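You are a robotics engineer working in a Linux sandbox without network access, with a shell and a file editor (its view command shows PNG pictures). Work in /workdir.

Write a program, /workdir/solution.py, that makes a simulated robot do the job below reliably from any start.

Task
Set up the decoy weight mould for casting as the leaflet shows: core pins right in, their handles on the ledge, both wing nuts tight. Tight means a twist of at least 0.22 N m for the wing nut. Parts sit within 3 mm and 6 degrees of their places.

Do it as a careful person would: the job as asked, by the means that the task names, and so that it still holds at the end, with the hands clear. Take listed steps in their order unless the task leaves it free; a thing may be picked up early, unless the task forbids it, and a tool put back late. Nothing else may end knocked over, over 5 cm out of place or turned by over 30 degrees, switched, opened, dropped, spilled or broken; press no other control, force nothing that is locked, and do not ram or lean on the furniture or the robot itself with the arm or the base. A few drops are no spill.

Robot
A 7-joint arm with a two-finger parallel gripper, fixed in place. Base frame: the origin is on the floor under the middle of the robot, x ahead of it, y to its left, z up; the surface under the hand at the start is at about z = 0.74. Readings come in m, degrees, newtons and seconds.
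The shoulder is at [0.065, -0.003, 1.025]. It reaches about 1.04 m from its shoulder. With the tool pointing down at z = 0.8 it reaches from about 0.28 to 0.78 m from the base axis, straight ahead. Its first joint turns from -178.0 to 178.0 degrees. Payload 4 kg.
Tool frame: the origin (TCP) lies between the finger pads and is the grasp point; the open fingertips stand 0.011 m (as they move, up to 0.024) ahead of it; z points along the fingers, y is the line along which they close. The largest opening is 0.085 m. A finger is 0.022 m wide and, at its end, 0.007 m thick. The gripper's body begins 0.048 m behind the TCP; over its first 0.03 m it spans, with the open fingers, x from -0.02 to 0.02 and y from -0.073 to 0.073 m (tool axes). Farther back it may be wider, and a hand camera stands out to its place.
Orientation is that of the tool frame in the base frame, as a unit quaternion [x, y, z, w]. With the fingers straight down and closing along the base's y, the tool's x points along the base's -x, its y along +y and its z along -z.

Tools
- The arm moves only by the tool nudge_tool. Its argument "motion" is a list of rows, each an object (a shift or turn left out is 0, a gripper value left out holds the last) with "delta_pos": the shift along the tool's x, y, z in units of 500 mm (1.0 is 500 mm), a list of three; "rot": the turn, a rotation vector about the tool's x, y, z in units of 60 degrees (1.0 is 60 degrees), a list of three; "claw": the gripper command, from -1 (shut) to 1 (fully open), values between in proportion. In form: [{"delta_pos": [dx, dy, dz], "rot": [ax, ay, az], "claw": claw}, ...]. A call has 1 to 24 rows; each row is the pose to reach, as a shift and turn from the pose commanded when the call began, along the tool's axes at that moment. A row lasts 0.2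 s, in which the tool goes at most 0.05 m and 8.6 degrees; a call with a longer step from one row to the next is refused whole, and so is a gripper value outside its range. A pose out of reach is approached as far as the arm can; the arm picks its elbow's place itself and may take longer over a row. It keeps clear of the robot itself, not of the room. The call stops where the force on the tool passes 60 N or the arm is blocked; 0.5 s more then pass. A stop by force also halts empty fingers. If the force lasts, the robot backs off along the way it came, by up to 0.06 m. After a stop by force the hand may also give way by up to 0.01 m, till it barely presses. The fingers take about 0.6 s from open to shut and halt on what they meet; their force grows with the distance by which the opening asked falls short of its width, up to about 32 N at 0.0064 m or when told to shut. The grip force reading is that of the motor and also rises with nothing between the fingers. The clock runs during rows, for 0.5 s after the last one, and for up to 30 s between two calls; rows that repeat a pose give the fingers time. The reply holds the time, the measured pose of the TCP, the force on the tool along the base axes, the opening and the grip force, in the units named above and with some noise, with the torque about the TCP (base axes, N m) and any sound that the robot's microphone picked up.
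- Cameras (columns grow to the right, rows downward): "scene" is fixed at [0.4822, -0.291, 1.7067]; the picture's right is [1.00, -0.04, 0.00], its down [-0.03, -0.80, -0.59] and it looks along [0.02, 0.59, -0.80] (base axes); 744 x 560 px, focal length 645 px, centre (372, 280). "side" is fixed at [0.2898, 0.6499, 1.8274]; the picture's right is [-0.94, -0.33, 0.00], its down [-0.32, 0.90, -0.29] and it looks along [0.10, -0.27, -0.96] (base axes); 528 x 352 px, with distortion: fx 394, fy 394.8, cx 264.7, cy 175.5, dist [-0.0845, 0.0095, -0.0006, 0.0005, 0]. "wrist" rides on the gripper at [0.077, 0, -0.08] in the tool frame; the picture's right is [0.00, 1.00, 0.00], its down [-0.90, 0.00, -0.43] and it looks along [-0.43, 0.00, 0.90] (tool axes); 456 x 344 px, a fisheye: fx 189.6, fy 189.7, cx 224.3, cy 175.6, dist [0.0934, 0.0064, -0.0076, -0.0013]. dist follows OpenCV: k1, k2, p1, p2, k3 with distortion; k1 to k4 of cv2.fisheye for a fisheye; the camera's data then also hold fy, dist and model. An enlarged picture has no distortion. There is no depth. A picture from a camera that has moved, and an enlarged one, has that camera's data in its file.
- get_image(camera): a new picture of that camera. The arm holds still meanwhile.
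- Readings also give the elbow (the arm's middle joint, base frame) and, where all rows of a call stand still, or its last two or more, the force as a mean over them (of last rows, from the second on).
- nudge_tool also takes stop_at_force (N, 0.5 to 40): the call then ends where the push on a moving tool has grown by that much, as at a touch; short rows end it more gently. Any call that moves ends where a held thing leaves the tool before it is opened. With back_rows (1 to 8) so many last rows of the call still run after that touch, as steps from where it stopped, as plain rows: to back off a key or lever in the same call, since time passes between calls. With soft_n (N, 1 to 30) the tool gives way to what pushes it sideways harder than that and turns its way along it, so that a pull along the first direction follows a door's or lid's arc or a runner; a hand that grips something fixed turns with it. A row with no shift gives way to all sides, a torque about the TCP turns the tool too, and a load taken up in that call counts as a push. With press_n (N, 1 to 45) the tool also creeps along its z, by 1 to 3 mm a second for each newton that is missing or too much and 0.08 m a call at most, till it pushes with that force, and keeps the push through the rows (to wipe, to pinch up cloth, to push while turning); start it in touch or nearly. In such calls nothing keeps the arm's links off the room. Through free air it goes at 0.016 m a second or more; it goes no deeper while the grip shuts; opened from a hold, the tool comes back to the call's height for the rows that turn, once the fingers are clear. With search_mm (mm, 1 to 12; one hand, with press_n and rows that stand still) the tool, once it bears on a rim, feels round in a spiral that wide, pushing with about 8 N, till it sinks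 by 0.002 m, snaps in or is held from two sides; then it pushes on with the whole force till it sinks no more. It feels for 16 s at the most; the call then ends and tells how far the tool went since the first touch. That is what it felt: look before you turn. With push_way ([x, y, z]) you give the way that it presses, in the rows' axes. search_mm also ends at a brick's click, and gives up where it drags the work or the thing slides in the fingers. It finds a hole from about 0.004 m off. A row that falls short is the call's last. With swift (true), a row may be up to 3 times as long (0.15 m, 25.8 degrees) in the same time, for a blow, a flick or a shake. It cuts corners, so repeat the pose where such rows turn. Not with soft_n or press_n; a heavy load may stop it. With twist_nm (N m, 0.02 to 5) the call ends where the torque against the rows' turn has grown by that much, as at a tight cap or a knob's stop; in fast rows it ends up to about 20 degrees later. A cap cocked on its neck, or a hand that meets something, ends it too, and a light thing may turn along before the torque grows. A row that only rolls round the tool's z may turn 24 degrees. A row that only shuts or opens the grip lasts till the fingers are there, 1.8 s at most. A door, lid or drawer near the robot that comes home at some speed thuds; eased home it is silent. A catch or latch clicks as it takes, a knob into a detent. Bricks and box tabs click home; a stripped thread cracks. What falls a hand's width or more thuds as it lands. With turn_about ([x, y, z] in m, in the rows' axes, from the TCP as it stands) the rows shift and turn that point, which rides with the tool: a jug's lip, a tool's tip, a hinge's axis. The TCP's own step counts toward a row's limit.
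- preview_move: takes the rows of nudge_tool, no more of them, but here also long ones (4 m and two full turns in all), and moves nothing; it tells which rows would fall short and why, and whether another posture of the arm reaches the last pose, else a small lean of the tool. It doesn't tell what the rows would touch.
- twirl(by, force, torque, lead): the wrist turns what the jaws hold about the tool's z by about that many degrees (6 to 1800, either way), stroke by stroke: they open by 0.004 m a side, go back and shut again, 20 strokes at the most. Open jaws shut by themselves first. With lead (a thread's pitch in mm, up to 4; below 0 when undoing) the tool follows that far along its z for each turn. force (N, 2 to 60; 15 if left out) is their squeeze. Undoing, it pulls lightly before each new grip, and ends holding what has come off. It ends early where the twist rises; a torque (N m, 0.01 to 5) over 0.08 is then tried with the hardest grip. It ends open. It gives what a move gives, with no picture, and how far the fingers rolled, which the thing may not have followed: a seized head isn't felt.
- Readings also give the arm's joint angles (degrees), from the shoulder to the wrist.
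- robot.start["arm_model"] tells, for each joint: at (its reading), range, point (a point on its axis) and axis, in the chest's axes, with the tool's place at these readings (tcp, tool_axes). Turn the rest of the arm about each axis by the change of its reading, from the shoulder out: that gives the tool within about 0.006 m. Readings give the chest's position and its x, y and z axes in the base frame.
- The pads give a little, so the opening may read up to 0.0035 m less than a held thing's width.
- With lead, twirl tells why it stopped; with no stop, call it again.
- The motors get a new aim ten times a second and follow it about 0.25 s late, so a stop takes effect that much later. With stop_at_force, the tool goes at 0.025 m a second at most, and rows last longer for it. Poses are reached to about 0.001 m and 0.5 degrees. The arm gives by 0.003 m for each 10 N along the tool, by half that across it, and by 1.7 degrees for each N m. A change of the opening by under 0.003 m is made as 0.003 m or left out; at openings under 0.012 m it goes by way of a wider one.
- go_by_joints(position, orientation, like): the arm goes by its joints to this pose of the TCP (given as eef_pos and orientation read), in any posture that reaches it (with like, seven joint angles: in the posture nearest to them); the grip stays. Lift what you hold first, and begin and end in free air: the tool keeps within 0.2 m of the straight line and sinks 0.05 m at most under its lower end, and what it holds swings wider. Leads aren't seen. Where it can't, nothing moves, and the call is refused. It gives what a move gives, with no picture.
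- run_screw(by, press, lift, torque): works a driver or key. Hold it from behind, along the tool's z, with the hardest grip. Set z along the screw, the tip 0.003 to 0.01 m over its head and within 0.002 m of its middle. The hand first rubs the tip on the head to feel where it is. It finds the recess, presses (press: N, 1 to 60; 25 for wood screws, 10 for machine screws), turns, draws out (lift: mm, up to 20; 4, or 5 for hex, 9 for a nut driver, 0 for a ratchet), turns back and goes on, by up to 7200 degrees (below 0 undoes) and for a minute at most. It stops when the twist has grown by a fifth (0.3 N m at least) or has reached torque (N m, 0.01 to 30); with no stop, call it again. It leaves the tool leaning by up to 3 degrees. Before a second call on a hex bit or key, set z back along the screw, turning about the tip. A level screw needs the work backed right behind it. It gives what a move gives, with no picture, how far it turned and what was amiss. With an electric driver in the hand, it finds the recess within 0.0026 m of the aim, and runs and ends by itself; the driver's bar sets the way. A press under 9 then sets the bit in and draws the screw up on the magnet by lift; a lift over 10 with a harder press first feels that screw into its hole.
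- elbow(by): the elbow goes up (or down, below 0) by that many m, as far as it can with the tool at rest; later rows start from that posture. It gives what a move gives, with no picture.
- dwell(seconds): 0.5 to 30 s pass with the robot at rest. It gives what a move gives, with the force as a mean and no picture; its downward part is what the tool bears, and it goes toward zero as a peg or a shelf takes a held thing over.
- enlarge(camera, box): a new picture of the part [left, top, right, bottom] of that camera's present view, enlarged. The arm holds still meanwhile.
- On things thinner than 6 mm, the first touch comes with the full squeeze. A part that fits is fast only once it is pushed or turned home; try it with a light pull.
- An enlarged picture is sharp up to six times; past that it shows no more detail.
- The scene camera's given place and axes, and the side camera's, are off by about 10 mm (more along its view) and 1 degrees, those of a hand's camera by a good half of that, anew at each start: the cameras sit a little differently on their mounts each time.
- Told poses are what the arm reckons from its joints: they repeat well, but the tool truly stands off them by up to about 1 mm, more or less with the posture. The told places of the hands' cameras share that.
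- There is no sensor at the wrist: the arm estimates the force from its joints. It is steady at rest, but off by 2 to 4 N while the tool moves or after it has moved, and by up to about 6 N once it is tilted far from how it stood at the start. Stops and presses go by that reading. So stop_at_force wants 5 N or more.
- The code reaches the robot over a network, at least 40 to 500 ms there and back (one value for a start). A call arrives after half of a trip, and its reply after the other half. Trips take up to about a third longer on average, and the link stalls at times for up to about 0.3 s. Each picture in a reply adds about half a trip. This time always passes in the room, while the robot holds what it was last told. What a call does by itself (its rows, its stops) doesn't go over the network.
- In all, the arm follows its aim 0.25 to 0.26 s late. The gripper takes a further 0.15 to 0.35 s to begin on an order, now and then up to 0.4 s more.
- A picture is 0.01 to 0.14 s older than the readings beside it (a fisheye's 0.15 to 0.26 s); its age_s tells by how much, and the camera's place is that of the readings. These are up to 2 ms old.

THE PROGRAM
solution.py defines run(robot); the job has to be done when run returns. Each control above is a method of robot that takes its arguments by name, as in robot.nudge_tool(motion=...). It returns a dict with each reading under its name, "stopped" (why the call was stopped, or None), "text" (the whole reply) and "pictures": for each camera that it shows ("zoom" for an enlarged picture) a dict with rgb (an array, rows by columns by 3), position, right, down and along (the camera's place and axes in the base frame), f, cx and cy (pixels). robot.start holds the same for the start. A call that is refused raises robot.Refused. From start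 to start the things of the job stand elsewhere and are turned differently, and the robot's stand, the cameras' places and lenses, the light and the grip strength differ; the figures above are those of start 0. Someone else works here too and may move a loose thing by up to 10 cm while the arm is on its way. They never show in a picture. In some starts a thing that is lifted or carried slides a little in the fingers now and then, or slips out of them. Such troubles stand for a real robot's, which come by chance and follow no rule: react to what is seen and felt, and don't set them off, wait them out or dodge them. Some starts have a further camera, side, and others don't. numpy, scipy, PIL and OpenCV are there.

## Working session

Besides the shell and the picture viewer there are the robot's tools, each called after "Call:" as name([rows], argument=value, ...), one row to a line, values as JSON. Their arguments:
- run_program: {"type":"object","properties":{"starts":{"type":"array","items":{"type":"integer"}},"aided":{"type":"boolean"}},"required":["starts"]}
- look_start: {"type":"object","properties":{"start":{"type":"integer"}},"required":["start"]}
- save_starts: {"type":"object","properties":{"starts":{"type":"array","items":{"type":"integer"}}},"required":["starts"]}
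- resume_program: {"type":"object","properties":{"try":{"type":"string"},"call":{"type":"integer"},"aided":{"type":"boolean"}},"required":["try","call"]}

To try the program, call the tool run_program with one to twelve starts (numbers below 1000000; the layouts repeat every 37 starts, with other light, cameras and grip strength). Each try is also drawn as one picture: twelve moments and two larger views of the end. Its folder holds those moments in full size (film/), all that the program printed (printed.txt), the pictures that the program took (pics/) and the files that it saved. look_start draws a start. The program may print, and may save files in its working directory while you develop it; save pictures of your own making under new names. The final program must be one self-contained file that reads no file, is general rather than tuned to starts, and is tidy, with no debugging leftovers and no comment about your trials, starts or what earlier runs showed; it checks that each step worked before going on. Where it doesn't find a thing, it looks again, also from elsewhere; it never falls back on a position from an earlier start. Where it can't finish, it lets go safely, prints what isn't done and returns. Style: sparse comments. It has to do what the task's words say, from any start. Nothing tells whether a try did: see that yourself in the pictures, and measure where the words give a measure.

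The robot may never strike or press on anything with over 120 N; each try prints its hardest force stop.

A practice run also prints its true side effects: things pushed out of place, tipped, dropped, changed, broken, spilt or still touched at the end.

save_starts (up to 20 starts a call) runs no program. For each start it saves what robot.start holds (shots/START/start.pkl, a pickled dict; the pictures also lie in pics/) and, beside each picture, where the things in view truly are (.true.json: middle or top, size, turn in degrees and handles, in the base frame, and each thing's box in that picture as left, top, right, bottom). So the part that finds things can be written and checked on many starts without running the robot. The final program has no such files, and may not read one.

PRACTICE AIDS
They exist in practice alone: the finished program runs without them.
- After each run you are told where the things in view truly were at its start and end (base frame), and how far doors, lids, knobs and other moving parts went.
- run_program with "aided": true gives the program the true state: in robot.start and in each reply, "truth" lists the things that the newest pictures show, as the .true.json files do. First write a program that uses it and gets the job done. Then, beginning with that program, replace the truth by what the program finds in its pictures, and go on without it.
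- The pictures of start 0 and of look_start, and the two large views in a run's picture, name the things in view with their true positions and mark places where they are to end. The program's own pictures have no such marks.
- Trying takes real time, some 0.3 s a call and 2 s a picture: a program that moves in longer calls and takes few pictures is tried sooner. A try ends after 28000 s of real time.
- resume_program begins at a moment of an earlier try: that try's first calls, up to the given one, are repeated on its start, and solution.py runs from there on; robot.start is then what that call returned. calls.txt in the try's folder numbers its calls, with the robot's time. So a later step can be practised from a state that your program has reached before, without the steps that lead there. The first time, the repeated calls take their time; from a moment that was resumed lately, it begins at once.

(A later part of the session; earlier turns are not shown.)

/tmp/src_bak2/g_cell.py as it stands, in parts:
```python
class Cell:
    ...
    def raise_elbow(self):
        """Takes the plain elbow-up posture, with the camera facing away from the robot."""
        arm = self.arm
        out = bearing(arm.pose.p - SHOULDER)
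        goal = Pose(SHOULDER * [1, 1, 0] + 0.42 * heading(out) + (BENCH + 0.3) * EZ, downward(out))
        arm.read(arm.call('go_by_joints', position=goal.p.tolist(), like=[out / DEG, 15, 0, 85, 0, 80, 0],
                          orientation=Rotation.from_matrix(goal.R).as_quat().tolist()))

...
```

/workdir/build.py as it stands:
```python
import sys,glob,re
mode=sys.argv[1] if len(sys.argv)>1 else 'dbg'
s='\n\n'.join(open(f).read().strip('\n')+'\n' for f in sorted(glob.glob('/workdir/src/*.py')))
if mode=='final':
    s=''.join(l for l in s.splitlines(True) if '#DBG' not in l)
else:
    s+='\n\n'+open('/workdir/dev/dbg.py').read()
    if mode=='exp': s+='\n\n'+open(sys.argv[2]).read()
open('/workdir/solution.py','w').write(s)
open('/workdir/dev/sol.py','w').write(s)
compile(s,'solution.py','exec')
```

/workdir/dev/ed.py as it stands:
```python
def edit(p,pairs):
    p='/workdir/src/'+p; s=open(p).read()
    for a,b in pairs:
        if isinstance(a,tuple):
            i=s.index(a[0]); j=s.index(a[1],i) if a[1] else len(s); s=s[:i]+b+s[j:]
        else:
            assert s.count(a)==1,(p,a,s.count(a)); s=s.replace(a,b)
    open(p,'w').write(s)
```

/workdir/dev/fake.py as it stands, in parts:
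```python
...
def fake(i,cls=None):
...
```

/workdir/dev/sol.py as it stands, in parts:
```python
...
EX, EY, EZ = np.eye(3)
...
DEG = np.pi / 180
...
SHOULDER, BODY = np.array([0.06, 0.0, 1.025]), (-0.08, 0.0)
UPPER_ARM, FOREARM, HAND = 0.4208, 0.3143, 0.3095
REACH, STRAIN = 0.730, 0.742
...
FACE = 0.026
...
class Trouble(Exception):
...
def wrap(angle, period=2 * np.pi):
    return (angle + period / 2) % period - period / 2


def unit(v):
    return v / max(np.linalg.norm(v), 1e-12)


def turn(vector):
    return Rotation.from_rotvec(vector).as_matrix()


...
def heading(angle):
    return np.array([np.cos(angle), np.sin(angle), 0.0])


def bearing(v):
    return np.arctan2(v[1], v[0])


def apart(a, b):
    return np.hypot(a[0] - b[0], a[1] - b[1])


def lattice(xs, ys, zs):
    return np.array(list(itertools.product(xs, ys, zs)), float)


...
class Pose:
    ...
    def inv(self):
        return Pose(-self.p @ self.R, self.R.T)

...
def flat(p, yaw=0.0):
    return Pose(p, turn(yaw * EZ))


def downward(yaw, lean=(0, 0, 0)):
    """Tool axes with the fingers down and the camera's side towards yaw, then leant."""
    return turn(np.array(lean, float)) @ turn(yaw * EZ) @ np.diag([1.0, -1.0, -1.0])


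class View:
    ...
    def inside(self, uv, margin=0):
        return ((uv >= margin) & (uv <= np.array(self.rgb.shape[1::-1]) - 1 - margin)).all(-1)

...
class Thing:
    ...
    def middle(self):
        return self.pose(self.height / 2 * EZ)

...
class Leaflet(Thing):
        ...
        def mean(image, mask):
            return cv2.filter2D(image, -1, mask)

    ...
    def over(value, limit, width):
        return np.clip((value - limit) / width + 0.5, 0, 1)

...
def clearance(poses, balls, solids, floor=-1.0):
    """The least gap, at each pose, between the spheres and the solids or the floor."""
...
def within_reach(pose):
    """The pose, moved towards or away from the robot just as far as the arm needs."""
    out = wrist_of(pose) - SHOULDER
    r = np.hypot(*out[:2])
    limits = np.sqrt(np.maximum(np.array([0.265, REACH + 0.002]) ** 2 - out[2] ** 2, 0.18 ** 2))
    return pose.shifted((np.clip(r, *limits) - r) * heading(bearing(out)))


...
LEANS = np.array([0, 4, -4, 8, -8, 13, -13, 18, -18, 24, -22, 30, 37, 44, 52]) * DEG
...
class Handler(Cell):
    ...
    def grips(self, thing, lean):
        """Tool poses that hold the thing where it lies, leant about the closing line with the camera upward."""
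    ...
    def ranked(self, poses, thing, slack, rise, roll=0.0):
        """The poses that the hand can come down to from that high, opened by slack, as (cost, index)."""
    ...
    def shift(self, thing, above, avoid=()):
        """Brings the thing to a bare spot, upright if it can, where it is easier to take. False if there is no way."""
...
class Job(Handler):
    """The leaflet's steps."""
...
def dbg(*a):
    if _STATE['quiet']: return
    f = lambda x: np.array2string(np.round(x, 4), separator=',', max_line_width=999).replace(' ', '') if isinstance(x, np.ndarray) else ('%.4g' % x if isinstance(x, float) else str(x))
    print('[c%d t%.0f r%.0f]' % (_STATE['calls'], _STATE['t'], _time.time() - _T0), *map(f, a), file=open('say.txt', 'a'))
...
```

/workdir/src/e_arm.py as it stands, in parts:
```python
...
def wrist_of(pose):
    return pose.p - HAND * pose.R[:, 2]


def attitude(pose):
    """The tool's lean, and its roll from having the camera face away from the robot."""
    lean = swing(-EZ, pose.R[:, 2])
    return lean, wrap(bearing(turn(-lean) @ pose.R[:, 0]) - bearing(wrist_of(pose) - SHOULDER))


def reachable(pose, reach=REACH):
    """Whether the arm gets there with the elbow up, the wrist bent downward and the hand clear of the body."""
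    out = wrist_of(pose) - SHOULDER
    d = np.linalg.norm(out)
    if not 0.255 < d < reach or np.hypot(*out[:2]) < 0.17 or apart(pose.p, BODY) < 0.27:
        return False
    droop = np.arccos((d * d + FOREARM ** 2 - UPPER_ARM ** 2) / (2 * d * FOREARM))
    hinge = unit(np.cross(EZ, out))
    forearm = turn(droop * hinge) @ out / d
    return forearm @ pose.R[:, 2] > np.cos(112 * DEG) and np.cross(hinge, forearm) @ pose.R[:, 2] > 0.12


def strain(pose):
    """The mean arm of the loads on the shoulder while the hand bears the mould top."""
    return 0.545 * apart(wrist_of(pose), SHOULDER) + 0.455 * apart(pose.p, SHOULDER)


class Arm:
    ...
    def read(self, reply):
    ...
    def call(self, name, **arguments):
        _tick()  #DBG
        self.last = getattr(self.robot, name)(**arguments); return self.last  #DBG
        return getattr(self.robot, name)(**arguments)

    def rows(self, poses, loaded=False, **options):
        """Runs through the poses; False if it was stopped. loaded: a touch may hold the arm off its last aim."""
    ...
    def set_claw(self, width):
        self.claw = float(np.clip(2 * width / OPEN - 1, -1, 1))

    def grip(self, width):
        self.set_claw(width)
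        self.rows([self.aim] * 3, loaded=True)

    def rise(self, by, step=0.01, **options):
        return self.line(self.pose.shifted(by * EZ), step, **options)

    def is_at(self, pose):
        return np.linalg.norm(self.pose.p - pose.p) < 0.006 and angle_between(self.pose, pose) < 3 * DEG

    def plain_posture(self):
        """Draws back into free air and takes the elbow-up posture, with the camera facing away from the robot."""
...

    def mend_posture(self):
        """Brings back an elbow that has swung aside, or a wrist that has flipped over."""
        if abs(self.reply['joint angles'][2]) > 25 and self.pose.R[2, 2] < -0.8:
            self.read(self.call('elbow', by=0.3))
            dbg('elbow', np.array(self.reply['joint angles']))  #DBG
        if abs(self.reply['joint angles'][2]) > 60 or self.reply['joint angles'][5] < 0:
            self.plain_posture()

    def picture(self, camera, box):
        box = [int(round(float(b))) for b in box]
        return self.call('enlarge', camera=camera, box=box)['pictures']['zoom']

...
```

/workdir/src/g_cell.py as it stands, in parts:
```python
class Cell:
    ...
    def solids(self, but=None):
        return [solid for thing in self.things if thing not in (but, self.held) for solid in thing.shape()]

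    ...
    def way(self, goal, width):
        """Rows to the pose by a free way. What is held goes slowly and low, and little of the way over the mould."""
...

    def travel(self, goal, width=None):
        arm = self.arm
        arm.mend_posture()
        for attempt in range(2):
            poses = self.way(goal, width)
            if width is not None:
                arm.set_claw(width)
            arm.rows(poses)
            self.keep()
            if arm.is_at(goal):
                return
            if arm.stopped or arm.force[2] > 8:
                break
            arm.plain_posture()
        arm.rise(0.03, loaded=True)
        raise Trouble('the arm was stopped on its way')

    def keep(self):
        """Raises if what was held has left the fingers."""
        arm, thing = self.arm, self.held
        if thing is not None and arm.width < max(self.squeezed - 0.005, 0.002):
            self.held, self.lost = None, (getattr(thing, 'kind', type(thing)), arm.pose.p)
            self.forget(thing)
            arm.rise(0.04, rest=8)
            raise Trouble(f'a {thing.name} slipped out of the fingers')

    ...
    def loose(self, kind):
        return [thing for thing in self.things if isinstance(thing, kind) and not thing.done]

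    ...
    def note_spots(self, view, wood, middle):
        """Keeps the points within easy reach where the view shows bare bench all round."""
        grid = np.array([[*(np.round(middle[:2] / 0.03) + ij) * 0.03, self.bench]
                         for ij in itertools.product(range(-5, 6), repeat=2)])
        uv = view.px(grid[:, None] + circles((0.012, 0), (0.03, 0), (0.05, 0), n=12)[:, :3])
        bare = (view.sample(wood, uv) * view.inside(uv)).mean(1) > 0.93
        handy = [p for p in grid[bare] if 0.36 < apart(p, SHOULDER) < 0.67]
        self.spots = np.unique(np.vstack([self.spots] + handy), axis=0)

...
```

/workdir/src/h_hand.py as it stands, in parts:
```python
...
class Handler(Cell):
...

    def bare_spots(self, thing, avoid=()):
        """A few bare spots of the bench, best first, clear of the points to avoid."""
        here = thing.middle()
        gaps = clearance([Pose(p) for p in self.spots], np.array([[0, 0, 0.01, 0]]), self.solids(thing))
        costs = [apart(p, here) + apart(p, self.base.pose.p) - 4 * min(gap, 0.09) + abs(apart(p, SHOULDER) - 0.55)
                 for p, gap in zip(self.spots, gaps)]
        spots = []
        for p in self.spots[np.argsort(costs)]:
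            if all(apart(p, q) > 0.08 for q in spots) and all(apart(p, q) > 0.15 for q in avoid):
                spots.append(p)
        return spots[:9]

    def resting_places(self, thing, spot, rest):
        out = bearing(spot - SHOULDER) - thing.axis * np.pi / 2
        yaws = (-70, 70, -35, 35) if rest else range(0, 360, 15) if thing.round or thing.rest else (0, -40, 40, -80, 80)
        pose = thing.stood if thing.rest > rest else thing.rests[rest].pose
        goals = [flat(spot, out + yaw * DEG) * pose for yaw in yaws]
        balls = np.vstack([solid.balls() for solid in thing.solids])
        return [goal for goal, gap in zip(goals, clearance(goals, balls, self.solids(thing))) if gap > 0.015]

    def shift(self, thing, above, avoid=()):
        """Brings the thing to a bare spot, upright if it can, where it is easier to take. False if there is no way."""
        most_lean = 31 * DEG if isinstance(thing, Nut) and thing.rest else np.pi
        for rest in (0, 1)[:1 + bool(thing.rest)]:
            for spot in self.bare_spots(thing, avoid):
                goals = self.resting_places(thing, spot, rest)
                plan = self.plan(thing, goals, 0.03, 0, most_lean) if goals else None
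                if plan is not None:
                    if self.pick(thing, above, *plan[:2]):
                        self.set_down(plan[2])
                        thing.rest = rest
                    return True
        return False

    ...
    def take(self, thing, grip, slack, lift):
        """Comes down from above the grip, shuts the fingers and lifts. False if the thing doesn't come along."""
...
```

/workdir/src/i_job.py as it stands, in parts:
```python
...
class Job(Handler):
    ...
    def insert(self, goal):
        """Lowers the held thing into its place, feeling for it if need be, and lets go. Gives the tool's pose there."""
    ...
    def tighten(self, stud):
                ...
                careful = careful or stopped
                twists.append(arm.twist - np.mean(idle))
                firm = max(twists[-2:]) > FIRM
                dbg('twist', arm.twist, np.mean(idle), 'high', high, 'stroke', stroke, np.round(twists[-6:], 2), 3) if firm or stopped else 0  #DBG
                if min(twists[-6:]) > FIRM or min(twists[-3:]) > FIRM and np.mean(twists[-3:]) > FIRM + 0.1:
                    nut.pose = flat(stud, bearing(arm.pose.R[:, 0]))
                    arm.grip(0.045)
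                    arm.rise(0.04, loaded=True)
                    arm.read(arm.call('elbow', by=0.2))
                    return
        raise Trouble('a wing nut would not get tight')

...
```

```bash
cd /workdir && cp -r src /tmp/src_bak7 && python3 - <<'E'
import sys; sys.path.insert(0,'dev')
from ed import edit
edit('e_arm.py',[
(('def reachable(','def strain('),'''def is_level(pose):
    return pose.R[2, 2] > -np.cos(56 * DEG)


def reachable(pose, reach=REACH):
    """Whether the arm gets there with the elbow up and the hand clear of the body.

    The wrist is to bend downward. Only a level hand may bend it upward, pointing straight away from the robot.
    """
    out = wrist_of(pose) - SHOULDER
    d = np.linalg.norm(out)
    if not 0.255 < d < reach or np.hypot(*out[:2]) < 0.17 or apart(pose.p, BODY) < 0.27:
        return False
    droop = np.arccos((d * d + FOREARM ** 2 - UPPER_ARM ** 2) / (2 * d * FOREARM))
    hinge = unit(np.cross(EZ, out))
    forearm = turn(droop * hinge) @ out / d
    along, aside, down = np.array([forearm, hinge, np.cross(hinge, forearm)]) @ pose.R[:, 2]
    upward = is_level(pose) and -down > max(0.3, 2 * abs(aside))
    return along > np.cos(108 * DEG) and (upward or down > max(0.12, 1.8 * abs(aside) - 0.6))


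'''),
(('    def mend_posture(','    def picture('),'''    def raise_elbow(self):
        self.read(self.call('elbow', by=0.3))
        dbg('elbow', np.array(self.reply['joint angles']))  #DBG

    def mend_posture(self):
        """Brings back an elbow that has swung aside, or a wrist that has flipped over."""
        if is_level(self.pose):
            return
        if abs(self.reply['joint angles'][2]) > 25 and self.pose.R[2, 2] < -0.8:
            self.raise_elbow()
        if abs(self.reply['joint angles'][2]) > 60 or self.reply['joint angles'][5] < 0:
            self.plain_posture()

'''),
])
edit('g_cell.py',[
(('    def travel(','    def keep('),'''    def travel(self, goal, width=None):
        """Goes to the pose. The hand tips to or from a level pose on the spot, or the elbow would swing out."""
        for pose in filter(is_level, (self.arm.pose, goal)):
            self.move(within_reach(Pose(pose.p + 0.02 * EZ, turn(-attitude(pose)[0]) @ pose.R)))
        self.move(goal, width)

    def move(self, goal, width=None):
        arm = self.arm
        arm.mend_posture()
        for attempt in range(2):
            poses = self.way(goal, width)
            if width is not None:
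                arm.set_claw(width)
            arm.rows(poses)
            self.keep()
            if arm.is_at(goal):
                return
            if arm.stopped or arm.force[2] > 8:
                break
            arm.plain_posture()
        arm.raise_elbow()
        arm.rise(0.03, loaded=True)
        raise Trouble('the arm was stopped on its way')

'''),
])
edit('i_job.py',[("arm.read(arm.call('elbow', by=0.2))","arm.raise_elbow()")])
E
python3 build.py
cat > dev/t_right.py <<'E'
from fake import *
import sys,time
from multiprocessing import Pool
def one(seed):
    g=np.random.default_rng(seed); i=seed%20
    c=fake(i,Job); M=c.base.pose; kind=(Pin,Cup,Nut)[seed//20%3]
    for k in {Pin:(),Nut:(Pin,Core,Top,Collar),Cup:(Pin,Core,Top,Collar,Nut)}[kind]:
        for n,t in enumerate(c.loose(k)): t.pose=M*flat(k.places[n]); t.done=True
    grid=M(lattice(np.arange(-.45,.45,.03),np.arange(-.21,.2,.03),[-FACE]))
    bare=grid[clearance([Pose(p) for p in grid],np.array([[0,0,0.005,0]]),c.solids())>.045]
    c.spots=np.array([p for p in bare if .36<apart(p,SHOULDER)<RMAX]).reshape(-1,3)
    if not c.loose(kind): return seed,kind.name,'none',0,0,0
    t=c.loose(kind)[0]; near=[p for p in bare if .36<apart(p,SHOULDER)<.72 and apart(p,M.p)<.3]
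    t.pose=flat(near[g.integers(len(near))],g.uniform(0,7))*kind.rests[1].pose; t.rest=1
    c.arm=None; log=[]
    def pick(thing,above,grip,slack): c.held=thing; c.inside=grip.inv()*thing.pose; log.append(grip); return True
    def set_down(goal,*a): log.append(goal*c.inside.inv()); c.held.pose=goal; c.held=None
    c.pick,c.set_down=pick,set_down
    t0=time.time()
    for n in range(1,4):
        if not c.shift(t,None): return seed,kind.name,'no way',n,0,time.time()-t0
        if not t.rest: break
    return seed,kind.name,'lying' if t.rest else 'ok',n,(round(apart(log[-1].p,SHOULDER),2),round(np.linalg.norm(attitude(log[-1])[0])/DEG),round(attitude(log[-1])[1]/DEG)),time.time()-t0
if __name__=='__main__':
    RMAX=float(sys.argv[2])
    with Pool(2) as P: R=P.map(one,range(int(sys.argv[1])),4)
    from collections import Counter
    print(sorted(Counter((r[1],r[2],r[3]) for r in R).items())); print('time',np.mean([r[-1] for r in R]),max(r[-1] for r in R))
    print([r[4] for r in R if r[2]=='ok'][:60]); print([r[0] for r in R if r[2] in('lying','no way')])
E
cd dev && time python3 t_right.py 120 .67 2>&1 | tail -5 | cut -c1-1500
```

```text
[(('guide pin', 'lying', 3), 5), (('guide pin', 'ok', 1), 25), (('guide pin', 'ok', 2), 10), (('pouring cup', 'lying', 3), 1), (('pouring cup', 'ok', 1), 32), (('pouring cup', 'ok', 2), 6), (('pouring cup', 'ok', 3), 1), (('wing nut', 'lying', 3), 5), (('wing nut', 'ok', 1), 29), (('wing nut', 'ok', 2), 6)]
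time 0.9251361946264903 6.1983208656311035
[(np.float64(0.63), 72, 0), (np.float64(0.52), 68, -132), (np.float64(0.63), 72, 0), (np.float64(0.59), 72, 0), (np.float64(0.53), 53, -51), (np.float64(0.62), 68, 0), (np.float64(0.51), 68, 132), (np.float64(0.54), 53, 52), (np.float64(0.63), 72, 0), (np.float64(0.44), 72, 136), (np.float64(0.56), 72, 0), (np.float64(0.56), 72, 0), (np.float64(0.63), 68, 0), (np.float64(0.6), 72, 0), (np.float64(0.53), 53, -51), (np.float64(0.54), 72, 0), (np.float64(0.47), 72, 134), (np.float64(0.54), 71, 0), (np.float64(0.45), 72, -135), (np.float64(0.67), 48, -70), (np.float64(0.44), 72, -135), (np.float64(0.39), 72, -138), (np.float64(0.49), 71, 133), (np.float64(0.54), 72, 0), (np.float64(0.5), 66, -132), (np.float64(0.52), 66, 131), (np.float64(0.57), 72, 0), (np.float64(0.54), 71, 0), (np.float64(0.49), 71, 133), (np.float64(0.54), 71, 0), (np.float64(0.54), 72, 0), (np.float64(0.39), 71, 138), (np.float64(0.51), 66, 132), (np.float64(0.47), 71, -134), (np.float64(0.43), 71, 136), (np.float64(0.55), 71, 0), (np.float64(0.55), 63, 129), (np.float64(0.38), 73, -138), (np.float64(0.48), 73, 133), (np.float64(0.64), 73, 0), (np.float64(0.54), 73, 0), (np.float64(0.53), 68, -131), (np.float64(0.56), 73, 0), (np.float64(0.61), 73, 0), (np.float64(0.47), 73, 134), (np.float64(0.55), 73, 0), (np.float64(0.56), 63, 129), (np.float64(0.65), 68, 0), (np.float64(0.63), 73, 0), (np.float64(0.5), 68, 132), (np.float64(0.53), 63, -130), (np.float64(0.47), 73, 134), (np.float64(0.55), 73, 0), (np.flo
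[3, 7, 15, 34, 40, 44, 47, 66, 72, 102, 119]
real	0m57.813s
user	1m51.643s
sys	0m0.073s
```

```bash
cd /workdir && python3 - <<'E'
import sys; sys.path.insert(0,'dev')
from ed import edit
edit('e_arm.py',[
(('def is_level(','def strain('),'''def wrist_bend(pose):
    """With the elbow up, how the tool points: along the forearm, to its side, and down from it."""
    out = wrist_of(pose) - SHOULDER
    d = np.linalg.norm(out)
    droop = np.arccos(np.clip((d * d + FOREARM ** 2 - UPPER_ARM ** 2) / (2 * d * FOREARM), -1, 1))
    hinge = unit(np.cross(EZ, out))
    forearm = turn(droop * hinge) @ out / d
    return np.array([forearm, hinge, np.cross(hinge, forearm)]) @ pose.R[:, 2]


def is_level(pose):
    """Whether the hand lies nearly level, with the wrist bent upward."""
    return pose.R[2, 2] > -0.6 and wrist_bend(pose)[2] < -0.3


def reachable(pose, reach=REACH):
    """Whether the arm gets there with the elbow up and the hand clear of the body."""
    out = wrist_of(pose) - SHOULDER
    if not 0.255 < np.linalg.norm(out) < reach or np.hypot(*out[:2]) < 0.17 or apart(pose.p, BODY) < 0.27:
        return False
    along, aside, down = wrist_bend(pose)
    if along < np.cos(110 * DEG) or heading(bearing(out)) @ pose.R[:, 2] < -0.45:
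        return False
    return abs(aside) < -0.5 * down if is_level(pose) else down > max(0.12, 1.8 * abs(aside) - 0.6)


'''),
])
edit('g_cell.py',[("0.36 < apart(p, SHOULDER) < 0.67","0.36 < apart(p, SHOULDER) < 0.7")])
edit('h_hand.py',[
(('    def bare_spots(','    def resting_places('),'''    def bare_spots(self, thing, avoid=(), least=0.0):
        """A few bare spots of the bench, best first, clear of the points to avoid and at least that far out."""
        here = thing.middle()
        gaps = clearance([Pose(p) for p in self.spots], np.array([[0, 0, 0.01, 0]]), self.solids(thing))
        costs = [apart(p, here) + apart(p, self.base.pose.p) - 4 * min(gap, 0.09) + abs(apart(p, SHOULDER) - 0.55)
                 for p, gap in zip(self.spots, gaps)]
        spots = []
        for p in self.spots[np.argsort(costs)]:
            if (apart(p, SHOULDER) > least and all(apart(p, q) > 0.065 for q in spots)
                    and all(apart(p, q) > 0.15 for q in avoid)):
                spots.append(p)
        return spots[:12]

'''),
("for spot in self.bare_spots(thing, avoid):","for spot in self.bare_spots(thing, avoid, 0.54 if thing.rest > rest else 0):"),
])
E
python3 build.py; sed -i 's/(round(apart(log\[-1\].p,SHOULDER),2),/(float(round(apart(log[-1].p,SHOULDER),2)),/' dev/t_right.py; cd dev && time python3 t_right.py 120 .70 2>&1 | tail -5 | cut -c1-1200
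```

```text
[(('guide pin', 'lying', 3), 8), (('guide pin', 'ok', 1), 25), (('guide pin', 'ok', 2), 7), (('pouring cup', 'lying', 3), 1), (('pouring cup', 'ok', 1), 32), (('pouring cup', 'ok', 2), 6), (('pouring cup', 'ok', 3), 1), (('wing nut', 'lying', 3), 5), (('wing nut', 'ok', 1), 29), (('wing nut', 'ok', 2), 6)]
time 1.373634930451711 9.389740228652954
[(0.63, 72, 0), (0.61, 72, 0), (0.63, 72, 0), (0.59, 72, 0), (0.52, 72, 0), (0.62, 68, 0), (0.53, 72, 0), (0.54, 68, 0), (0.63, 72, 0), (0.52, 72, 0), (0.53, 72, 0), (0.56, 72, 0), (0.67, 68, 0), (0.52, 72, 0), (0.53, 72, 0), (0.54, 72, 0), (0.55, 68, 0), (0.54, 71, 0), (0.53, 71, 0), (0.67, 48, -70), (0.53, 72, 0), (0.53, 71, 0), (0.52, 71, 0), (0.54, 72, 0), (0.53, 71, 0), (0.54, 71, 0), (0.57, 72, 0), (0.54, 71, 0), (0.53, 71, 0), (0.54, 71, 0), (0.54, 72, 0), (0.53, 72, 0), (0.53, 72, 0), (0.53, 71, 0), (0.54, 71, 0), (0.55, 71, 0), (0.63, 63, 0), (0.57, 51, 66), (0.53, 73, 0), (0.64, 73, 0), (0.54, 73, 0), (0.54, 73, 0), (0.56, 73, 0), (0.61, 73, 0), (0.53, 73, 0), (0.55, 73, 0), (0.55, 63, 0), (0.65, 68, 0), (0.63, 73, 0), (0.53, 73, 0), (0.54, 73, 0), (0.54, 73, 0), (0.55, 73, 0), (0.63, 72, 0), (0.61, 72, 0), (0.55, 72, 0), (0.52, 72, 0), (0.52, 72, 0), (0.56, 72, 0), (0.62, 72, 0)]
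[3, 7, 15, 34, 40, 44, 47, 64, 66, 68, 72, 76, 102, 119]
real	1m24.864s
user	2m45.091s
sys	0m0.074s
```

```bash
cd /workdir/dev && cat > /tmp/dbg_r.py <<'E'
import sys; sys.path.insert(0,'/workdir/dev')
import t_right; from t_right import *
t_right.RMAX=.7
orig=Job.shift
def shift(self,t,above,avoid=()):
    spots=self.bare_spots(t,avoid,.54)
    ngoal=[len(self.resting_places(t,s,0)) for s in spots]
    g=[(int(l/DEG),len(self.ranked(self.grips(t,l),t,.011,.04))) for l in LEANS if l<-10*DEG]
    print('  r %.2f'%apart(t.middle(),SHOULDER),'yaw',round(wrap(bearing(t.pose.R[:,2])-bearing(t.middle()-SHOULDER))/DEG),'spots',len(self.spots),len(spots),np.round([apart(s,SHOULDER) for s in spots],2),ngoal,g)
    return orig(self,t,above,avoid)
Job.shift=shift
for s in (3,7,15,34,40,64,66,68): print(one(s)[:3])
E
python3 /tmp/dbg_r.py 2>&1 | cut -c1-230
```

```text
  r 0.69 yaw 79 spots 69 12 [0.69 0.62 0.54 0.69 0.55 0.62 0.7  0.7  0.64 0.56 0.65 0.69] [24, 24, 24, 24, 24, 24, 24, 24, 24, 24, 24, 24] [(-13, 2), (-18, 1), (-22, 1)]
  r 0.70 yaw -34 spots 69 12 [0.66 0.54 0.55 0.67 0.62 0.7  0.64 0.7  0.56 0.65 0.69 0.54] [24, 24, 24, 24, 24, 24, 24, 24, 24, 24, 24, 24] [(-13, 1), (-18, 1), (-22, 1)]
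  r 0.68 yaw -34 spots 69 12 [0.66 0.54 0.55 0.67 0.62 0.7  0.64 0.7  0.56 0.65 0.69 0.54] [24, 24, 24, 24, 24, 24, 24, 24, 24, 24, 24, 24] [(-13, 1), (-18, 1), (-22, 1)]
(3, 'guide pin', 'lying')
  r 0.66 yaw -4 spots 107 12 [0.63 0.56 0.58 0.66 0.69 0.64 0.68 0.65 0.7  0.62 0.69 0.55] [24, 24, 24, 24, 24, 24, 24, 24, 24, 24, 24, 24] [(-13, 0), (-18, 0), (-22, 0)]
  r 0.64 yaw -34 spots 107 12 [0.63 0.56 0.58 0.66 0.64 0.69 0.68 0.65 0.62 0.7  0.69 0.55] [24, 24, 24, 24, 24, 24, 24, 24, 24, 24, 24, 24] [(-13, 2), (-18, 1), (-22, 1)]
  r 0.64 yaw -34 spots 107 12 [0.63 0.56 0.58 0.66 0.64 0.69 0.68 0.65 0.62 0.7  0.69 0.55] [24, 24, 24, 24, 24, 24, 24, 24, 24, 24, 24, 24] [(-13, 2), (-18, 1), (-22, 1)]
(7, 'guide pin', 'lying')
  r 0.66 yaw 20 spots 88 12 [0.62 0.65 0.54 0.67 0.67 0.62 0.68 0.56 0.55 0.59 0.59 0.66] [24, 24, 24, 24, 24, 24, 24, 24, 24, 24, 24, 24] [(-13, 0), (-18, 0), (-22, 0)]
  r 0.64 yaw -34 spots 88 12 [0.62 0.65 0.63 0.68 0.54 0.69 0.62 0.56 0.68 0.55 0.59 0.59] [24, 24, 24, 24, 24, 24, 24, 24, 24, 24, 24, 24] [(-13, 2), (-18, 1), (-22, 1)]
  r 0.64 yaw -34 spots 88 12 [0.62 0.65 0.63 0.68 0.54 0.69 0.62 0.56 0.68 0.55 0.59 0.59] [24, 24, 24, 24, 24, 24, 24, 24, 24, 24, 24, 24] [(-13, 2), (-18, 1), (-22, 1)]
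(15, 'guide pin', 'lying')
  r 0.71 yaw -62 spots 174 12 [0.67 0.7  0.66 0.68 0.68 0.67 0.55 0.55 0.7  0.62 0.7  0.63] [24, 24, 24, 24, 24, 24, 24, 24, 24, 24, 24, 24] [(-13, 1), (-18, 1), (-22, 1)]
  r 0.68 yaw -34 spots 174 12 [0.67 0.68 0.66 0.67 0.55 0.7  0.62 0.7  0.63 0.57 0.68 0.7 ] [24, 24, 24, 24, 24, 24, 24, 24, 24, 24, 24, 24] [(-13, 1), (-18, 1), (-22, 1)]
  r 0.68 yaw -34 spots 174 12 [0.67 0.68 0.66 0.67 0.55 0.7  0.62 0.7  0.63 0.57 0.68 0.7 ] [24, 24, 24, 24, 24, 24, 24, 24, 24, 24, 24, 24] [(-13, 1), (-18, 1), (-22, 1)]
(34, 'pouring cup', 'lying')
  r 0.49 yaw 160 spots 144 12 [0.61 0.58 0.68 0.7  0.68 0.66 0.68 0.54 0.54 0.68 0.55 0.64] [24, 24, 24, 24, 24, 24, 24, 24, 24, 24, 24, 24] [(-13, 1), (-18, 1), (-22, 1)]
  r 0.46 yaw -160 spots 144 12 [0.61 0.58 0.68 0.7  0.66 0.68 0.68 0.54 0.54 0.68 0.64 0.55] [24, 24, 24, 24, 24, 24, 24, 24, 24, 24, 24, 24] [(-13, 1), (-18, 1), (-22, 1)]
  r 0.46 yaw -160 spots 144 12 [0.61 0.58 0.68 0.7  0.66 0.68 0.68 0.54 0.54 0.68 0.64 0.55] [24, 24, 24, 24, 24, 24, 24, 24, 24, 24, 24, 24] [(-13, 1), (-18, 1), (-22, 1)]
(40, 'wing nut', 'lying')
  r 0.64 yaw -174 spots 125 12 [0.67 0.67 0.63 0.64 0.69 0.61 0.66 0.67 0.61 0.54 0.63 0.62] [24, 24, 24, 24, 24, 24, 24, 24, 24, 24, 24, 24] [(-13, 1), (-18, 0), (-22, 0)]
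  r 0.68 yaw -69 spots 125 12 [0.67 0.67 0.69 0.64 0.63 0.67 0.66 0.61 0.61 0.54 0.63 0.62] [24, 24, 24, 24, 24, 24, 24, 24, 24, 24, 24, 24] [(-13, 2), (-18, 1), (-22, 1)]
  r 0.69 yaw -34 spots 125 12 [0.67 0.67 0.69 0.64 0.63 0.67 0.66 0.61 0.61 0.54 0.63 0.62] [24, 24, 24, 24, 24, 24, 24, 24, 24, 24, 24, 24] [(-13, 1), (-18, 1), (-22, 1)]
(64, 'guide pin', 'lying')
  r 0.68 yaw -59 spots 118 12 [0.66 0.62 0.55 0.57 0.66 0.63 0.56 0.66 0.64 0.58 0.57 0.62] [24, 24, 24, 24, 24, 24, 24, 24, 24, 24, 24, 24] [(-13, 1), (-18, 1), (-22, 1)]
  r 0.67 yaw -34 spots 118 12 [0.66 0.62 0.55 0.57 0.63 0.56 0.66 0.66 0.64 0.58 0.57 0.62] [24, 24, 24, 24, 24, 24, 24, 24, 24, 24, 24, 24] [(-13, 1), (-18, 1), (-22, 1)]
  r 0.67 yaw -34 spots 118 12 [0.66 0.62 0.55 0.57 0.63 0.56 0.66 0.66 0.64 0.58 0.57 0.62] [24, 24, 24, 24, 24, 24, 24, 24, 24, 24, 24, 24] [(-13, 1), (-18, 1), (-22, 1)]
(66, 'guide pin', 'lying')
  r 0.70 yaw -43 spots 99 12 [0.69 0.55 0.66 0.55 0.58 0.62 0.59 0.67 0.61 0.65 0.68 0.58] [24, 24, 24, 24, 24, 24, 24, 24, 24, 24, 24, 24] [(-13, 1), (-18, 1), (-22, 1)]
  r 0.71 yaw -34 spots 99 12 [0.69 0.55 0.66 0.55 0.58 0.62 0.59 0.67 0.61 0.65 0.68 0.58] [24, 24, 24, 24, 24, 24, 24, 24, 24, 24, 24, 24] [(-13, 1), (-18, 1), (-22, 1)]
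  r 0.71 yaw -34 spots 99 12 [0.69 0.55 0.66 0.55 0.58 0.62 0.59 0.67 0.61 0.65 0.68 0.58] [24, 24, 24, 24, 24, 24, 24, 24, 24, 24, 24, 24] [(-13, 1), (-18, 1), (-22, 1)]
(68, 'guide pin', 'lying')
```

```bash
cd /workdir && python3 - <<'E'
import sys; sys.path.insert(0,'dev')
from ed import edit
edit('h_hand.py',[
(('    def bare_spots(','    def set_down('),'''    def bare_spots(self, thing, avoid=(), ring=(0, 0.67)):
        """A few bare spots of the bench, best first, in that ring round the shoulder and clear of the points."""
        here = thing.middle()
        gaps = clearance([Pose(p) for p in self.spots], np.array([[0, 0, 0.01, 0]]), self.solids(thing))
        costs = [apart(p, here) + apart(p, self.base.pose.p) - 4 * min(gap, 0.09) + abs(apart(p, SHOULDER) - 0.55)
                 for p, gap in zip(self.spots, gaps)]
        spots = []
        for p in self.spots[np.argsort(costs)]:
            if (ring[0] < apart(p, SHOULDER) < ring[1] and all(apart(p, q) > 0.07 for q in spots)
                    and all(apart(p, q) > 0.15 for q in avoid)):
                spots.append(p)
        return spots[:12]

    def resting_places(self, thing, spot, rest):
        pose = thing.stood if thing.rest > rest else thing.rests[rest].pose
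        out = bearing(spot - SHOULDER) - bearing(pose.R[:, 2 if rest else thing.axis])
        yaws = (-70, 70, -35, 35) if rest else range(0, 360, 15) if thing.round or thing.rest else (0, -40, 40, -80, 80)
        goals = [flat(spot, out + yaw * DEG) * pose for yaw in yaws]
        balls = np.vstack([solid.balls() for solid in thing.solids])
        return [goal for goal, gap in zip(goals, clearance(goals, balls, self.solids(thing))) if gap > 0.015]

    def shift(self, thing, above, avoid=()):
        """Brings the thing to a bare spot, upright if it can, where it is easier to take. False if there is no way."""
        most_lean = 31 * DEG if isinstance(thing, Nut) and thing.rest else np.pi
        for rest, ring in ((0, (0.55, 0.7)), (1, (0.4, 0.57))) if thing.rest else ((0, (0, 0.67)),):
            for spot in self.bare_spots(thing, avoid, ring):
                goals = self.resting_places(thing, spot, rest)
                plan = self.plan(thing, goals, 0.03, 0, most_lean) if goals else None
                if plan is not None:
                    if self.pick(thing, above, *plan[:2]):
                        self.set_down(plan[2])
                        thing.rest = rest
                    return True
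        return False

'''),
])
E
python3 build.py; cd dev && time python3 t_right.py 180 .70 2>&1 | tail -5 | cut -c1-700
```

```text
[(('guide pin', 'ok', 1), 35), (('guide pin', 'ok', 2), 25), (('pouring cup', 'ok', 1), 47), (('pouring cup', 'ok', 2), 13), (('wing nut', 'ok', 1), 45), (('wing nut', 'ok', 2), 15)]
time 0.8603654861450195 4.750413656234741
[(0.63, 72, 0), (0.61, 72, 0), (0.63, 72, 0), (0.64, 72, 0), (0.54, 72, 0), (0.55, 72, 0), (0.62, 68, 0), (0.56, 72, 0), (0.53, 72, 0), (0.54, 68, 0), (0.63, 72, 0), (0.54, 72, 0), (0.53, 72, 0), (0.56, 72, 0), (0.65, 68, 0), (0.6, 72, 0), (0.6, 72, 0), (0.53, 72, 0), (0.54, 72, 0), (0.55, 68, 0), (0.54, 71, 0), (0.54, 71, 0), (0.67, 48, -70), (0.54, 72, 0), (0.56, 71, 0), (0.55, 71, 0), (0.54, 72, 0), (0.54, 71, 0), (0.54, 71, 0), (0.57, 72, 0), (0.54, 71, 0), (0.57, 72, 0), (0.54, 71, 0), (0.54, 72, 0), (0.55, 72, 0), (0.55, 72, 0), (0.54, 71, 0), (0.53, 71, 0), (0.54, 71, 0), (0.55, 71, 0), (0.6, 73, 0), (0.54, 68, 0), (0.57, 51, 66), (0.62, 73, 0), (0.55, 73, 0), (0.64, 73, 0), (0.54, 73
[]
real	1m19.351s
user	2m35.628s
sys	0m0.100s
```

```bash
cd /workdir && for s in 227 232 240; do echo == $s; grep -E "nut" runs/032_start$s/say.txt | grep -E "STATE|TOPPLED|gather|plan|TROUBLE|patch|standoff|scan" | sed -E 's/ t[0-9]+ r[0-9]+\]/]/' | sed -E "s/\('(core pin|pouring cup|brass collar|guide pin|mould top|pin block)'[^)]*\),? ?//g" | cut -c1-150 | head -48; done
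```

```text
== 227
[c15] scan 6 [('wing nut', 0, [0.9, 0.65], [1.2, -1.1, -0.1])]
[c17] scan 7 [('wing nut', 0, [1.0, 0.68], [2.0, -1.1, -0.1]), ('wing nut', 0, [1.0, 0.63], [1.8, -0.8, -0.1])]
[c69] scan 17 [('wing nut', 0, [1.0, 0.52], [1.6, -1.1, -0.1])]
[c69] plan wing nut lean 0 slack 0.018 cost 2.237
[c71] standoff 18 wing nut snap [5.03,-1.02,0.] 0 both [0.05,-0.,0.21,0.,0.,-2.87] 0.2755 ('truth', [85.4, -11.9, 0.1], -110.0, 0)
[c71] TOPPLED wing nut True
[c77] scan 20 [('wing nut', 0, [1.0, 0.56], [88.0, -14.2, -0.1])]
[c80] scan 21 [('wing nut', 0, [1.0, 0.57], [88.1, -14.3, -0.1])]
[c80] STATE wing nut 0 rest 0 ('truth', [-1.1, 1.3, 0.1], -110.0, 0)
[c83] scan 22 [('wing nut', 0, [1.0, 0.48], [88.0, -14.2, -0.1])]
[c83] plan wing nut lean 13 slack 0.018 cost 2.269
[c85] standoff 23 wing nut snap [-0.06,-0.29,0.] 0.4465 both [-0.49,-0.18,-1.11,0.,0.,-24.95] 0.464 ('truth', [-1.0, 1.2, 0.1], -110.0, 0)
[c95] TOPPLED wing nut True
[c97] scan 24 [('wing nut', 1, [1.0, 0.41], [-119.9, 359.4, -2.9])]
[c97] STATE wing nut 0 rest 1 ('truth', [-2.1, 0.6, -0.1], 25.0, 96)
[c97] plan wing nut lean -8 slack 0.018 cost 4.937
[c99] standoff 25 wing nut snap [-0.12,0.25,0.] 0.3143 both [-0.1,0.47,0.24,0.,0.,28.82] 0.3368 ('truth', [-2.1, 0.6, -0.1], 25.0, 96)
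[c112] scan 26 [('wing nut', 0, [1.0, 0.56], [-131.4, 332.6, -0.1]), ]
[c112] STATE wing nut 1 rest 0 ('truth', [-1.6, 0.4, 0.1], -16.0, 0)
[c125] scan 28 [('wing nut', 0, [1.0, 0.54], [-132.2, 332.2, -0.1]), ]
[c143] scan 33 [('wing nut', 0, [1.0, 0.48], [-131.4, 332.2, -0.1])]
[c143] plan wing nut lean 13 slack 0.018 cost 0.5934
[c145] standoff 34 wing nut snap [-0.13,0.46,0.] 0.5263 both [-0.25,-0.04,-1.26,0.,0.,-12.] 0.4822 ('truth', [-1.6, 0.8, 0.1], -16.0, 0)
[c154] TOPPLED wing nut True
[c156] scan 35 [('wing nut', 0, [1.0, 0.55], [-25.7, 66.3, -0.1])]
[c156] STATE wing nut 0 rest 0 ('truth', [-1.3, 0.7, 0.1], -3.0, 0)
[c159] scan 36 [('wing nut', 0, [1.0, 0.58], [-25.7, 66.6, -0.1])]
[c159] plan wing nut lean 0 slack 0.018 cost 1.136
[c162] standoff 37 wing nut snap [-0.11,-0.15,0.] 0.4387 both [-1.100e-01,-2.000e-02,1.700e-01,0.000e+00,0.000e+00,-2.966e+01] 0.501 ('truth', [-1.3, 
[c170] TOPPLED wing nut True
[c172] scan 38 [('wing nut', 1, [0.92, 0.34], [20.7, -15.9, -2.9]), ]
[c172] patch 38 wing nut 442 [0.4987,0.0096,0.7479]
[c172] gather wing nut width 0.01723 z 7.327e-15 lean 0 slack 0.02
[c184] scan 39 [('wing nut', 1, [0.79, 0.48], [90.4, -58.0, -2.9]), ]
[c186] scan 40 [('wing nut', 1, [0.84, 0.33], [90.4, -57.9, -2.9]), ]
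[c186] patch 40 wing nut 388 [0.5683,-0.0342,0.7479]
[c186] gather wing nut width 0.01267 z 7.55e-15 lean 0 slack 0.02
[c197] scan 41 [('wing nut', 1, [0.79, 0.51], [91.6, -58.2, -2.9]), ]
[c199] scan 42 [('wing nut', 1, [0.79, 0.36], [91.8, -58.2, -2.9]), ]
[c199] patch 42 wing nut 392 [0.5696,-0.0348,0.7479]
[c199] gather wing nut width 0.01221 z 7.661e-15 lean 0 slack 0.02
[c210] scan 43 [('wing nut', 1, [0.79, 0.59], [92.0, -58.8, -2.9]), ]
[c212] patch 44 wing nut 391 [0.5704,-0.0345,0.7479]
[c212] gather wing nut width 0.01157 z 7.55e-15 lean 0 slack 0.02
[c223] scan 45 [('wing nut', 1, [0.87, 0.4], [92.2, -59.8, -2.9]), ]
[c225] scan 46 [('wing nut', 1, [0.85, 0.32], [92.6, -58.6, -2.9]), ]
[c225] patch 46 wing nut 394 [0.5705,-0.0348,0.7479]
[c225] gather wing nut width 0.01239 z 7.661e-15 lean 0 slack 0.02
== 232
[c16] scan 6 [('wing nut', 0, [1.0, 0.67], [0.9, 0.1, 0.5])]
[c26] scan 11 [('wing nut', 0, [1.0, 0.6], [1.2, -0.5, 0.5]), ('wing nut', 0, [1.0, 0.59], [0.8, 0.6, 0.5])]
[c80] scan 27 [('wing nut', 0, [1.0, 0.5], [0.8, -0.1, 0.5])]
[c80] plan wing nut lean 18 slack 0.018 cost 2.058
[c82] standoff 28 wing nut snap [-0.18,0.28,0.] 0.4634 both [0.07,0.32,0.79,0.,0.,-1.9] 0.4444 ('truth', [-0.8, 0.1, -0.5], -86.0, 0)
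[c90] TOPPLED wing nut True
[c92] scan 29 [('wing nut', 1, [0.82, 0.4], [12.5, -5.1, -2.3]), ]
[c92] patch 29 wing nut 536 [0.511,0.1986,0.7485]
[c92] gather wing nut width 0.01757 z -6.661e-16 lean -4 slack 0.02
[c103] scan 30 [('wing nut', 0, [1.0, 0.6], [0.2, 0.7, 0.5]), ('wing nut', 1, [1.0, 0.54], [13.9, -18.7, -2.3]), ]
[c105] scan 31 [('wing nut', 1, [1.0, 0.4], [14.2, -19.0, -2.3])]
[c105] STATE wing nut 0 rest 1 ('truth', [-0.2, 0.0, -0.7], 16.0, 96)
[c105] plan wing nut lean -8 slack 0.018 cost 4.437
[c107] standoff 32 wing nut snap [-0.49,-0.1,0.] 0.3419 both [-4.700e-01,1.000e-02,2.000e-01,0.000e+00,0.000e+00,-2.633e+01] 0.3579 ('truth', [-0.2, 0
[c112] TROUBLE a wing nut slipped out of the fingers
[c114] scan 33 [('wing nut', 0, [1.0, 0.61], [0.4, 0.8, 0.5]), ('wing nut', 0, [1.0, 0.52], [28.7, 1.2, 0.5])]
[c116] scan 34 [('wing nut', 0, [1.0, 0.45], [28.1, 1.0, 0.5])]
[c116] plan wing nut lean 0 slack 0.018 cost 2.129
[c118] standoff 35 wing nut snap [-0.08,0.08,0.] 0.4752 both [-0.03,0.05,-0.1,0.,0.,-4.72] 0.475 ('truth', [-0.1, 0.0, -0.5], 56.0, 0)
[c128] TOPPLED wing nut True
[c133] scan 36 [('wing nut', 1, [0.94, 0.27], [31.9, -73.9, -2.3]), ]
[c133] patch 36 wing nut 525 [0.6015,0.0239,0.7485]
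[c133] gather wing nut width 0.01819 z 7.772e-16 lean 0 slack 0.02
[c144] scan 37 [('wing nut', 0, [1.0, 0.46], [0.9, 0.7, 0.5]), ('wing nut', 1, [0.8, 0.54], [30.8, -97.9, -2.3]), ]
[c146] scan 38 [('wing nut', 1, [0.82, 0.37], [30.3, -97.7, -2.3])]
[c146] patch 38 wing nut 520 [0.6001,0.0013,0.7485]
[c146] gather wing nut width 0.0175 z -4.996e-15 lean 0 slack 0.02
[c157] scan 39 [('wing nut', 0, [1.0, 0.55], [1.0, 0.0, 0.5]), ('wing nut', 1, [0.81, 0.57], [31.1, -97.3, -2.3]), ]
[c159] scan 40 [('wing nut', 1, [0.85, 0.31], [31.2, -97.5, -2.3]), ]
[c159] patch 40 wing nut 524 [0.6004,0.0021,0.7485]
[c159] gather wing nut width 0.01748 z -5.44e-15 lean -4 slack 0.02
[c170] scan 41 [('wing nut', 0, [1.0, 0.62], [1.2, 0.4, 0.5]), ('wing nut', 1, [1.0, 0.5], [29.0, -97.8, -2.3])]
[c172] scan 42 [('wing nut', 1, [1.0, 0.41], [29.2, -98.2, -2.3])]
[c172] STATE wing nut 0 rest 1 ('truth', [-1.2, 0.2, -0.7], -179.0, 96)
[c172] plan wing nut lean -8 slack 0.018 cost 4.451
[c174] standoff 43 wing nut snap [-0.73,0.35,0.] 0.312 both [-0.57,0.05,-0.31,0.,0.,-8.64] 0.3096 ('truth', [-1.2, 0.2, -0.7], -179.0, 96)
[c179] TROUBLE a wing nut slipped out of the fingers
[c181] scan 44 [('wing nut', 0, [1.0, 0.61], [0.9, 0.2, 0.5]), ('wing nut', 0, [1.0, 0.56], [49.8, -84.7, 0.5])]
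[c222] scan 48 [('wing nut', 0, [1.0, 0.52], [0.4, 0.9, 0.5])]
[c222] plan wing nut lean 0 slack 0.018 cost 1.869
[c224] standoff 49 wing nut snap [0.03,-0.05,0.] 0.446 both [0.03,0.03,0.13,0.,0.,-3.34] 0.5127 ('truth', [-0.4, -0.9, -0.5], 6.0, 0)
[c233] TOPPLED wing nut True
[c235] scan 50 [('wing nut', 1, [0.84, 0.36], [12.0, -1.2, -2.3]), ]
[c235] patch 50 wing nut 532 [0.5107,0.2017,0.7485]
[c235] gather wing nut width 0.01758 z -6.661e-16 lean -4 slack 0.02
[c246] scan 51 [('wing nut', 1, [1.0, 0.59], [13.0, -52.5, -2.3]), ]
[c248] scan 52 [('wing nut', 1, [1.0, 0.31], [13.1, -52.6, -2.3])]
[c248] patch 52 wing nut 503 [0.5111,0.1512,0.7485]
== 240
[c17] scan 6 [('wing nut', 0, [1.0, 0.64], [-0.6, 1.1, -0.6]), ]
[c23] scan 9 [('wing nut', 0, [1.0, 0.58], [-0.7, 0.2, -0.6]), ('wing nut', 0, [1.0, 0.57], [-0.0, 0.7, -0.6])]
[c119] scan 29 [('wing nut', 0, [1.0, 0.58], [-0.7, 1.2, -0.6])]
[c119] TOPPLED wing nut False
[c121] scan 30 [('wing nut', 0, [1.0, 0.51], [-0.5, 0.9, -0.6])]
[c121] STATE wing nut 0 rest 0 ('truth', [0.5, -0.9, 0.6], 66.0, 0)
[c123] scan 31 [('wing nut', 0, [1.0, 0.52], [-1.1, 1.1, -0.6])]
[c123] TOPPLED wing nut False
[c125] scan 32 [('wing nut', 0, [1.0, 0.5], [-0.8, 1.0, -0.6])]
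[c125] STATE wing nut 0 rest 0 ('truth', [0.8, -1.0, 0.6], 66.0, 0)
[c170] scan 40 [('wing nut', 0, [1.0, 0.53], [-0.2, 1.0, -0.6])]
[c170] TOPPLED wing nut False
[c172] scan 41 [('wing nut', 0, [1.0, 0.57], [-0.6, 0.9, -0.6])]
[c172] STATE wing nut 0 rest 0 ('truth', [0.6, -0.9, 0.6], 66.0, 0)
[c174] scan 42 [('wing nut', 0, [1.0, 0.53], [-0.6, 1.0, -0.6])]
[c174] TOPPLED wing nut False
[c176] scan 43 [('wing nut', 0, [1.0, 0.54], [-0.7, 1.4, -0.6])]
[c176] STATE wing nut 0 rest 0 ('truth', [0.7, -1.4, 0.6], 66.0, 0)
[c210] scan 49 [('wing nut', 0, [1.0, 0.5], [-0.5, 1.0, -0.6])]
[c210] TOPPLED wing nut False
[c212] scan 50 [('wing nut', 0, [1.0, 0.52], [-0.6, 1.0, -0.6])]
[c212] STATE wing nut 0 rest 0 ('truth', [0.6, -1.0, 0.6], 66.0, 0)
[c214] scan 51 [('wing nut', 0, [1.0, 0.6], [-0.8, 1.0, -0.6])]
[c214] TOPPLED wing nut False
[c216] scan 52 [('wing nut', 0, [1.0, 0.56], [-1.5, 0.3, -0.6])]
[c216] STATE wing nut 0 rest 0 ('truth', [1.5, -0.3, 0.6], 66.0, 0)
[c218] scan 53 [('wing nut', 0, [1.0, 0.52], [-0.8, 1.1, -0.6])]
[c218] TOPPLED wing nut False
[c220] scan 54 [('wing nut', 0, [1.0, 0.61], [-0.6, 0.9, -0.6])]
[c220] STATE wing nut 0 rest 0 ('truth', [0.6, -0.9, 0.6], 66.0, 0)
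```

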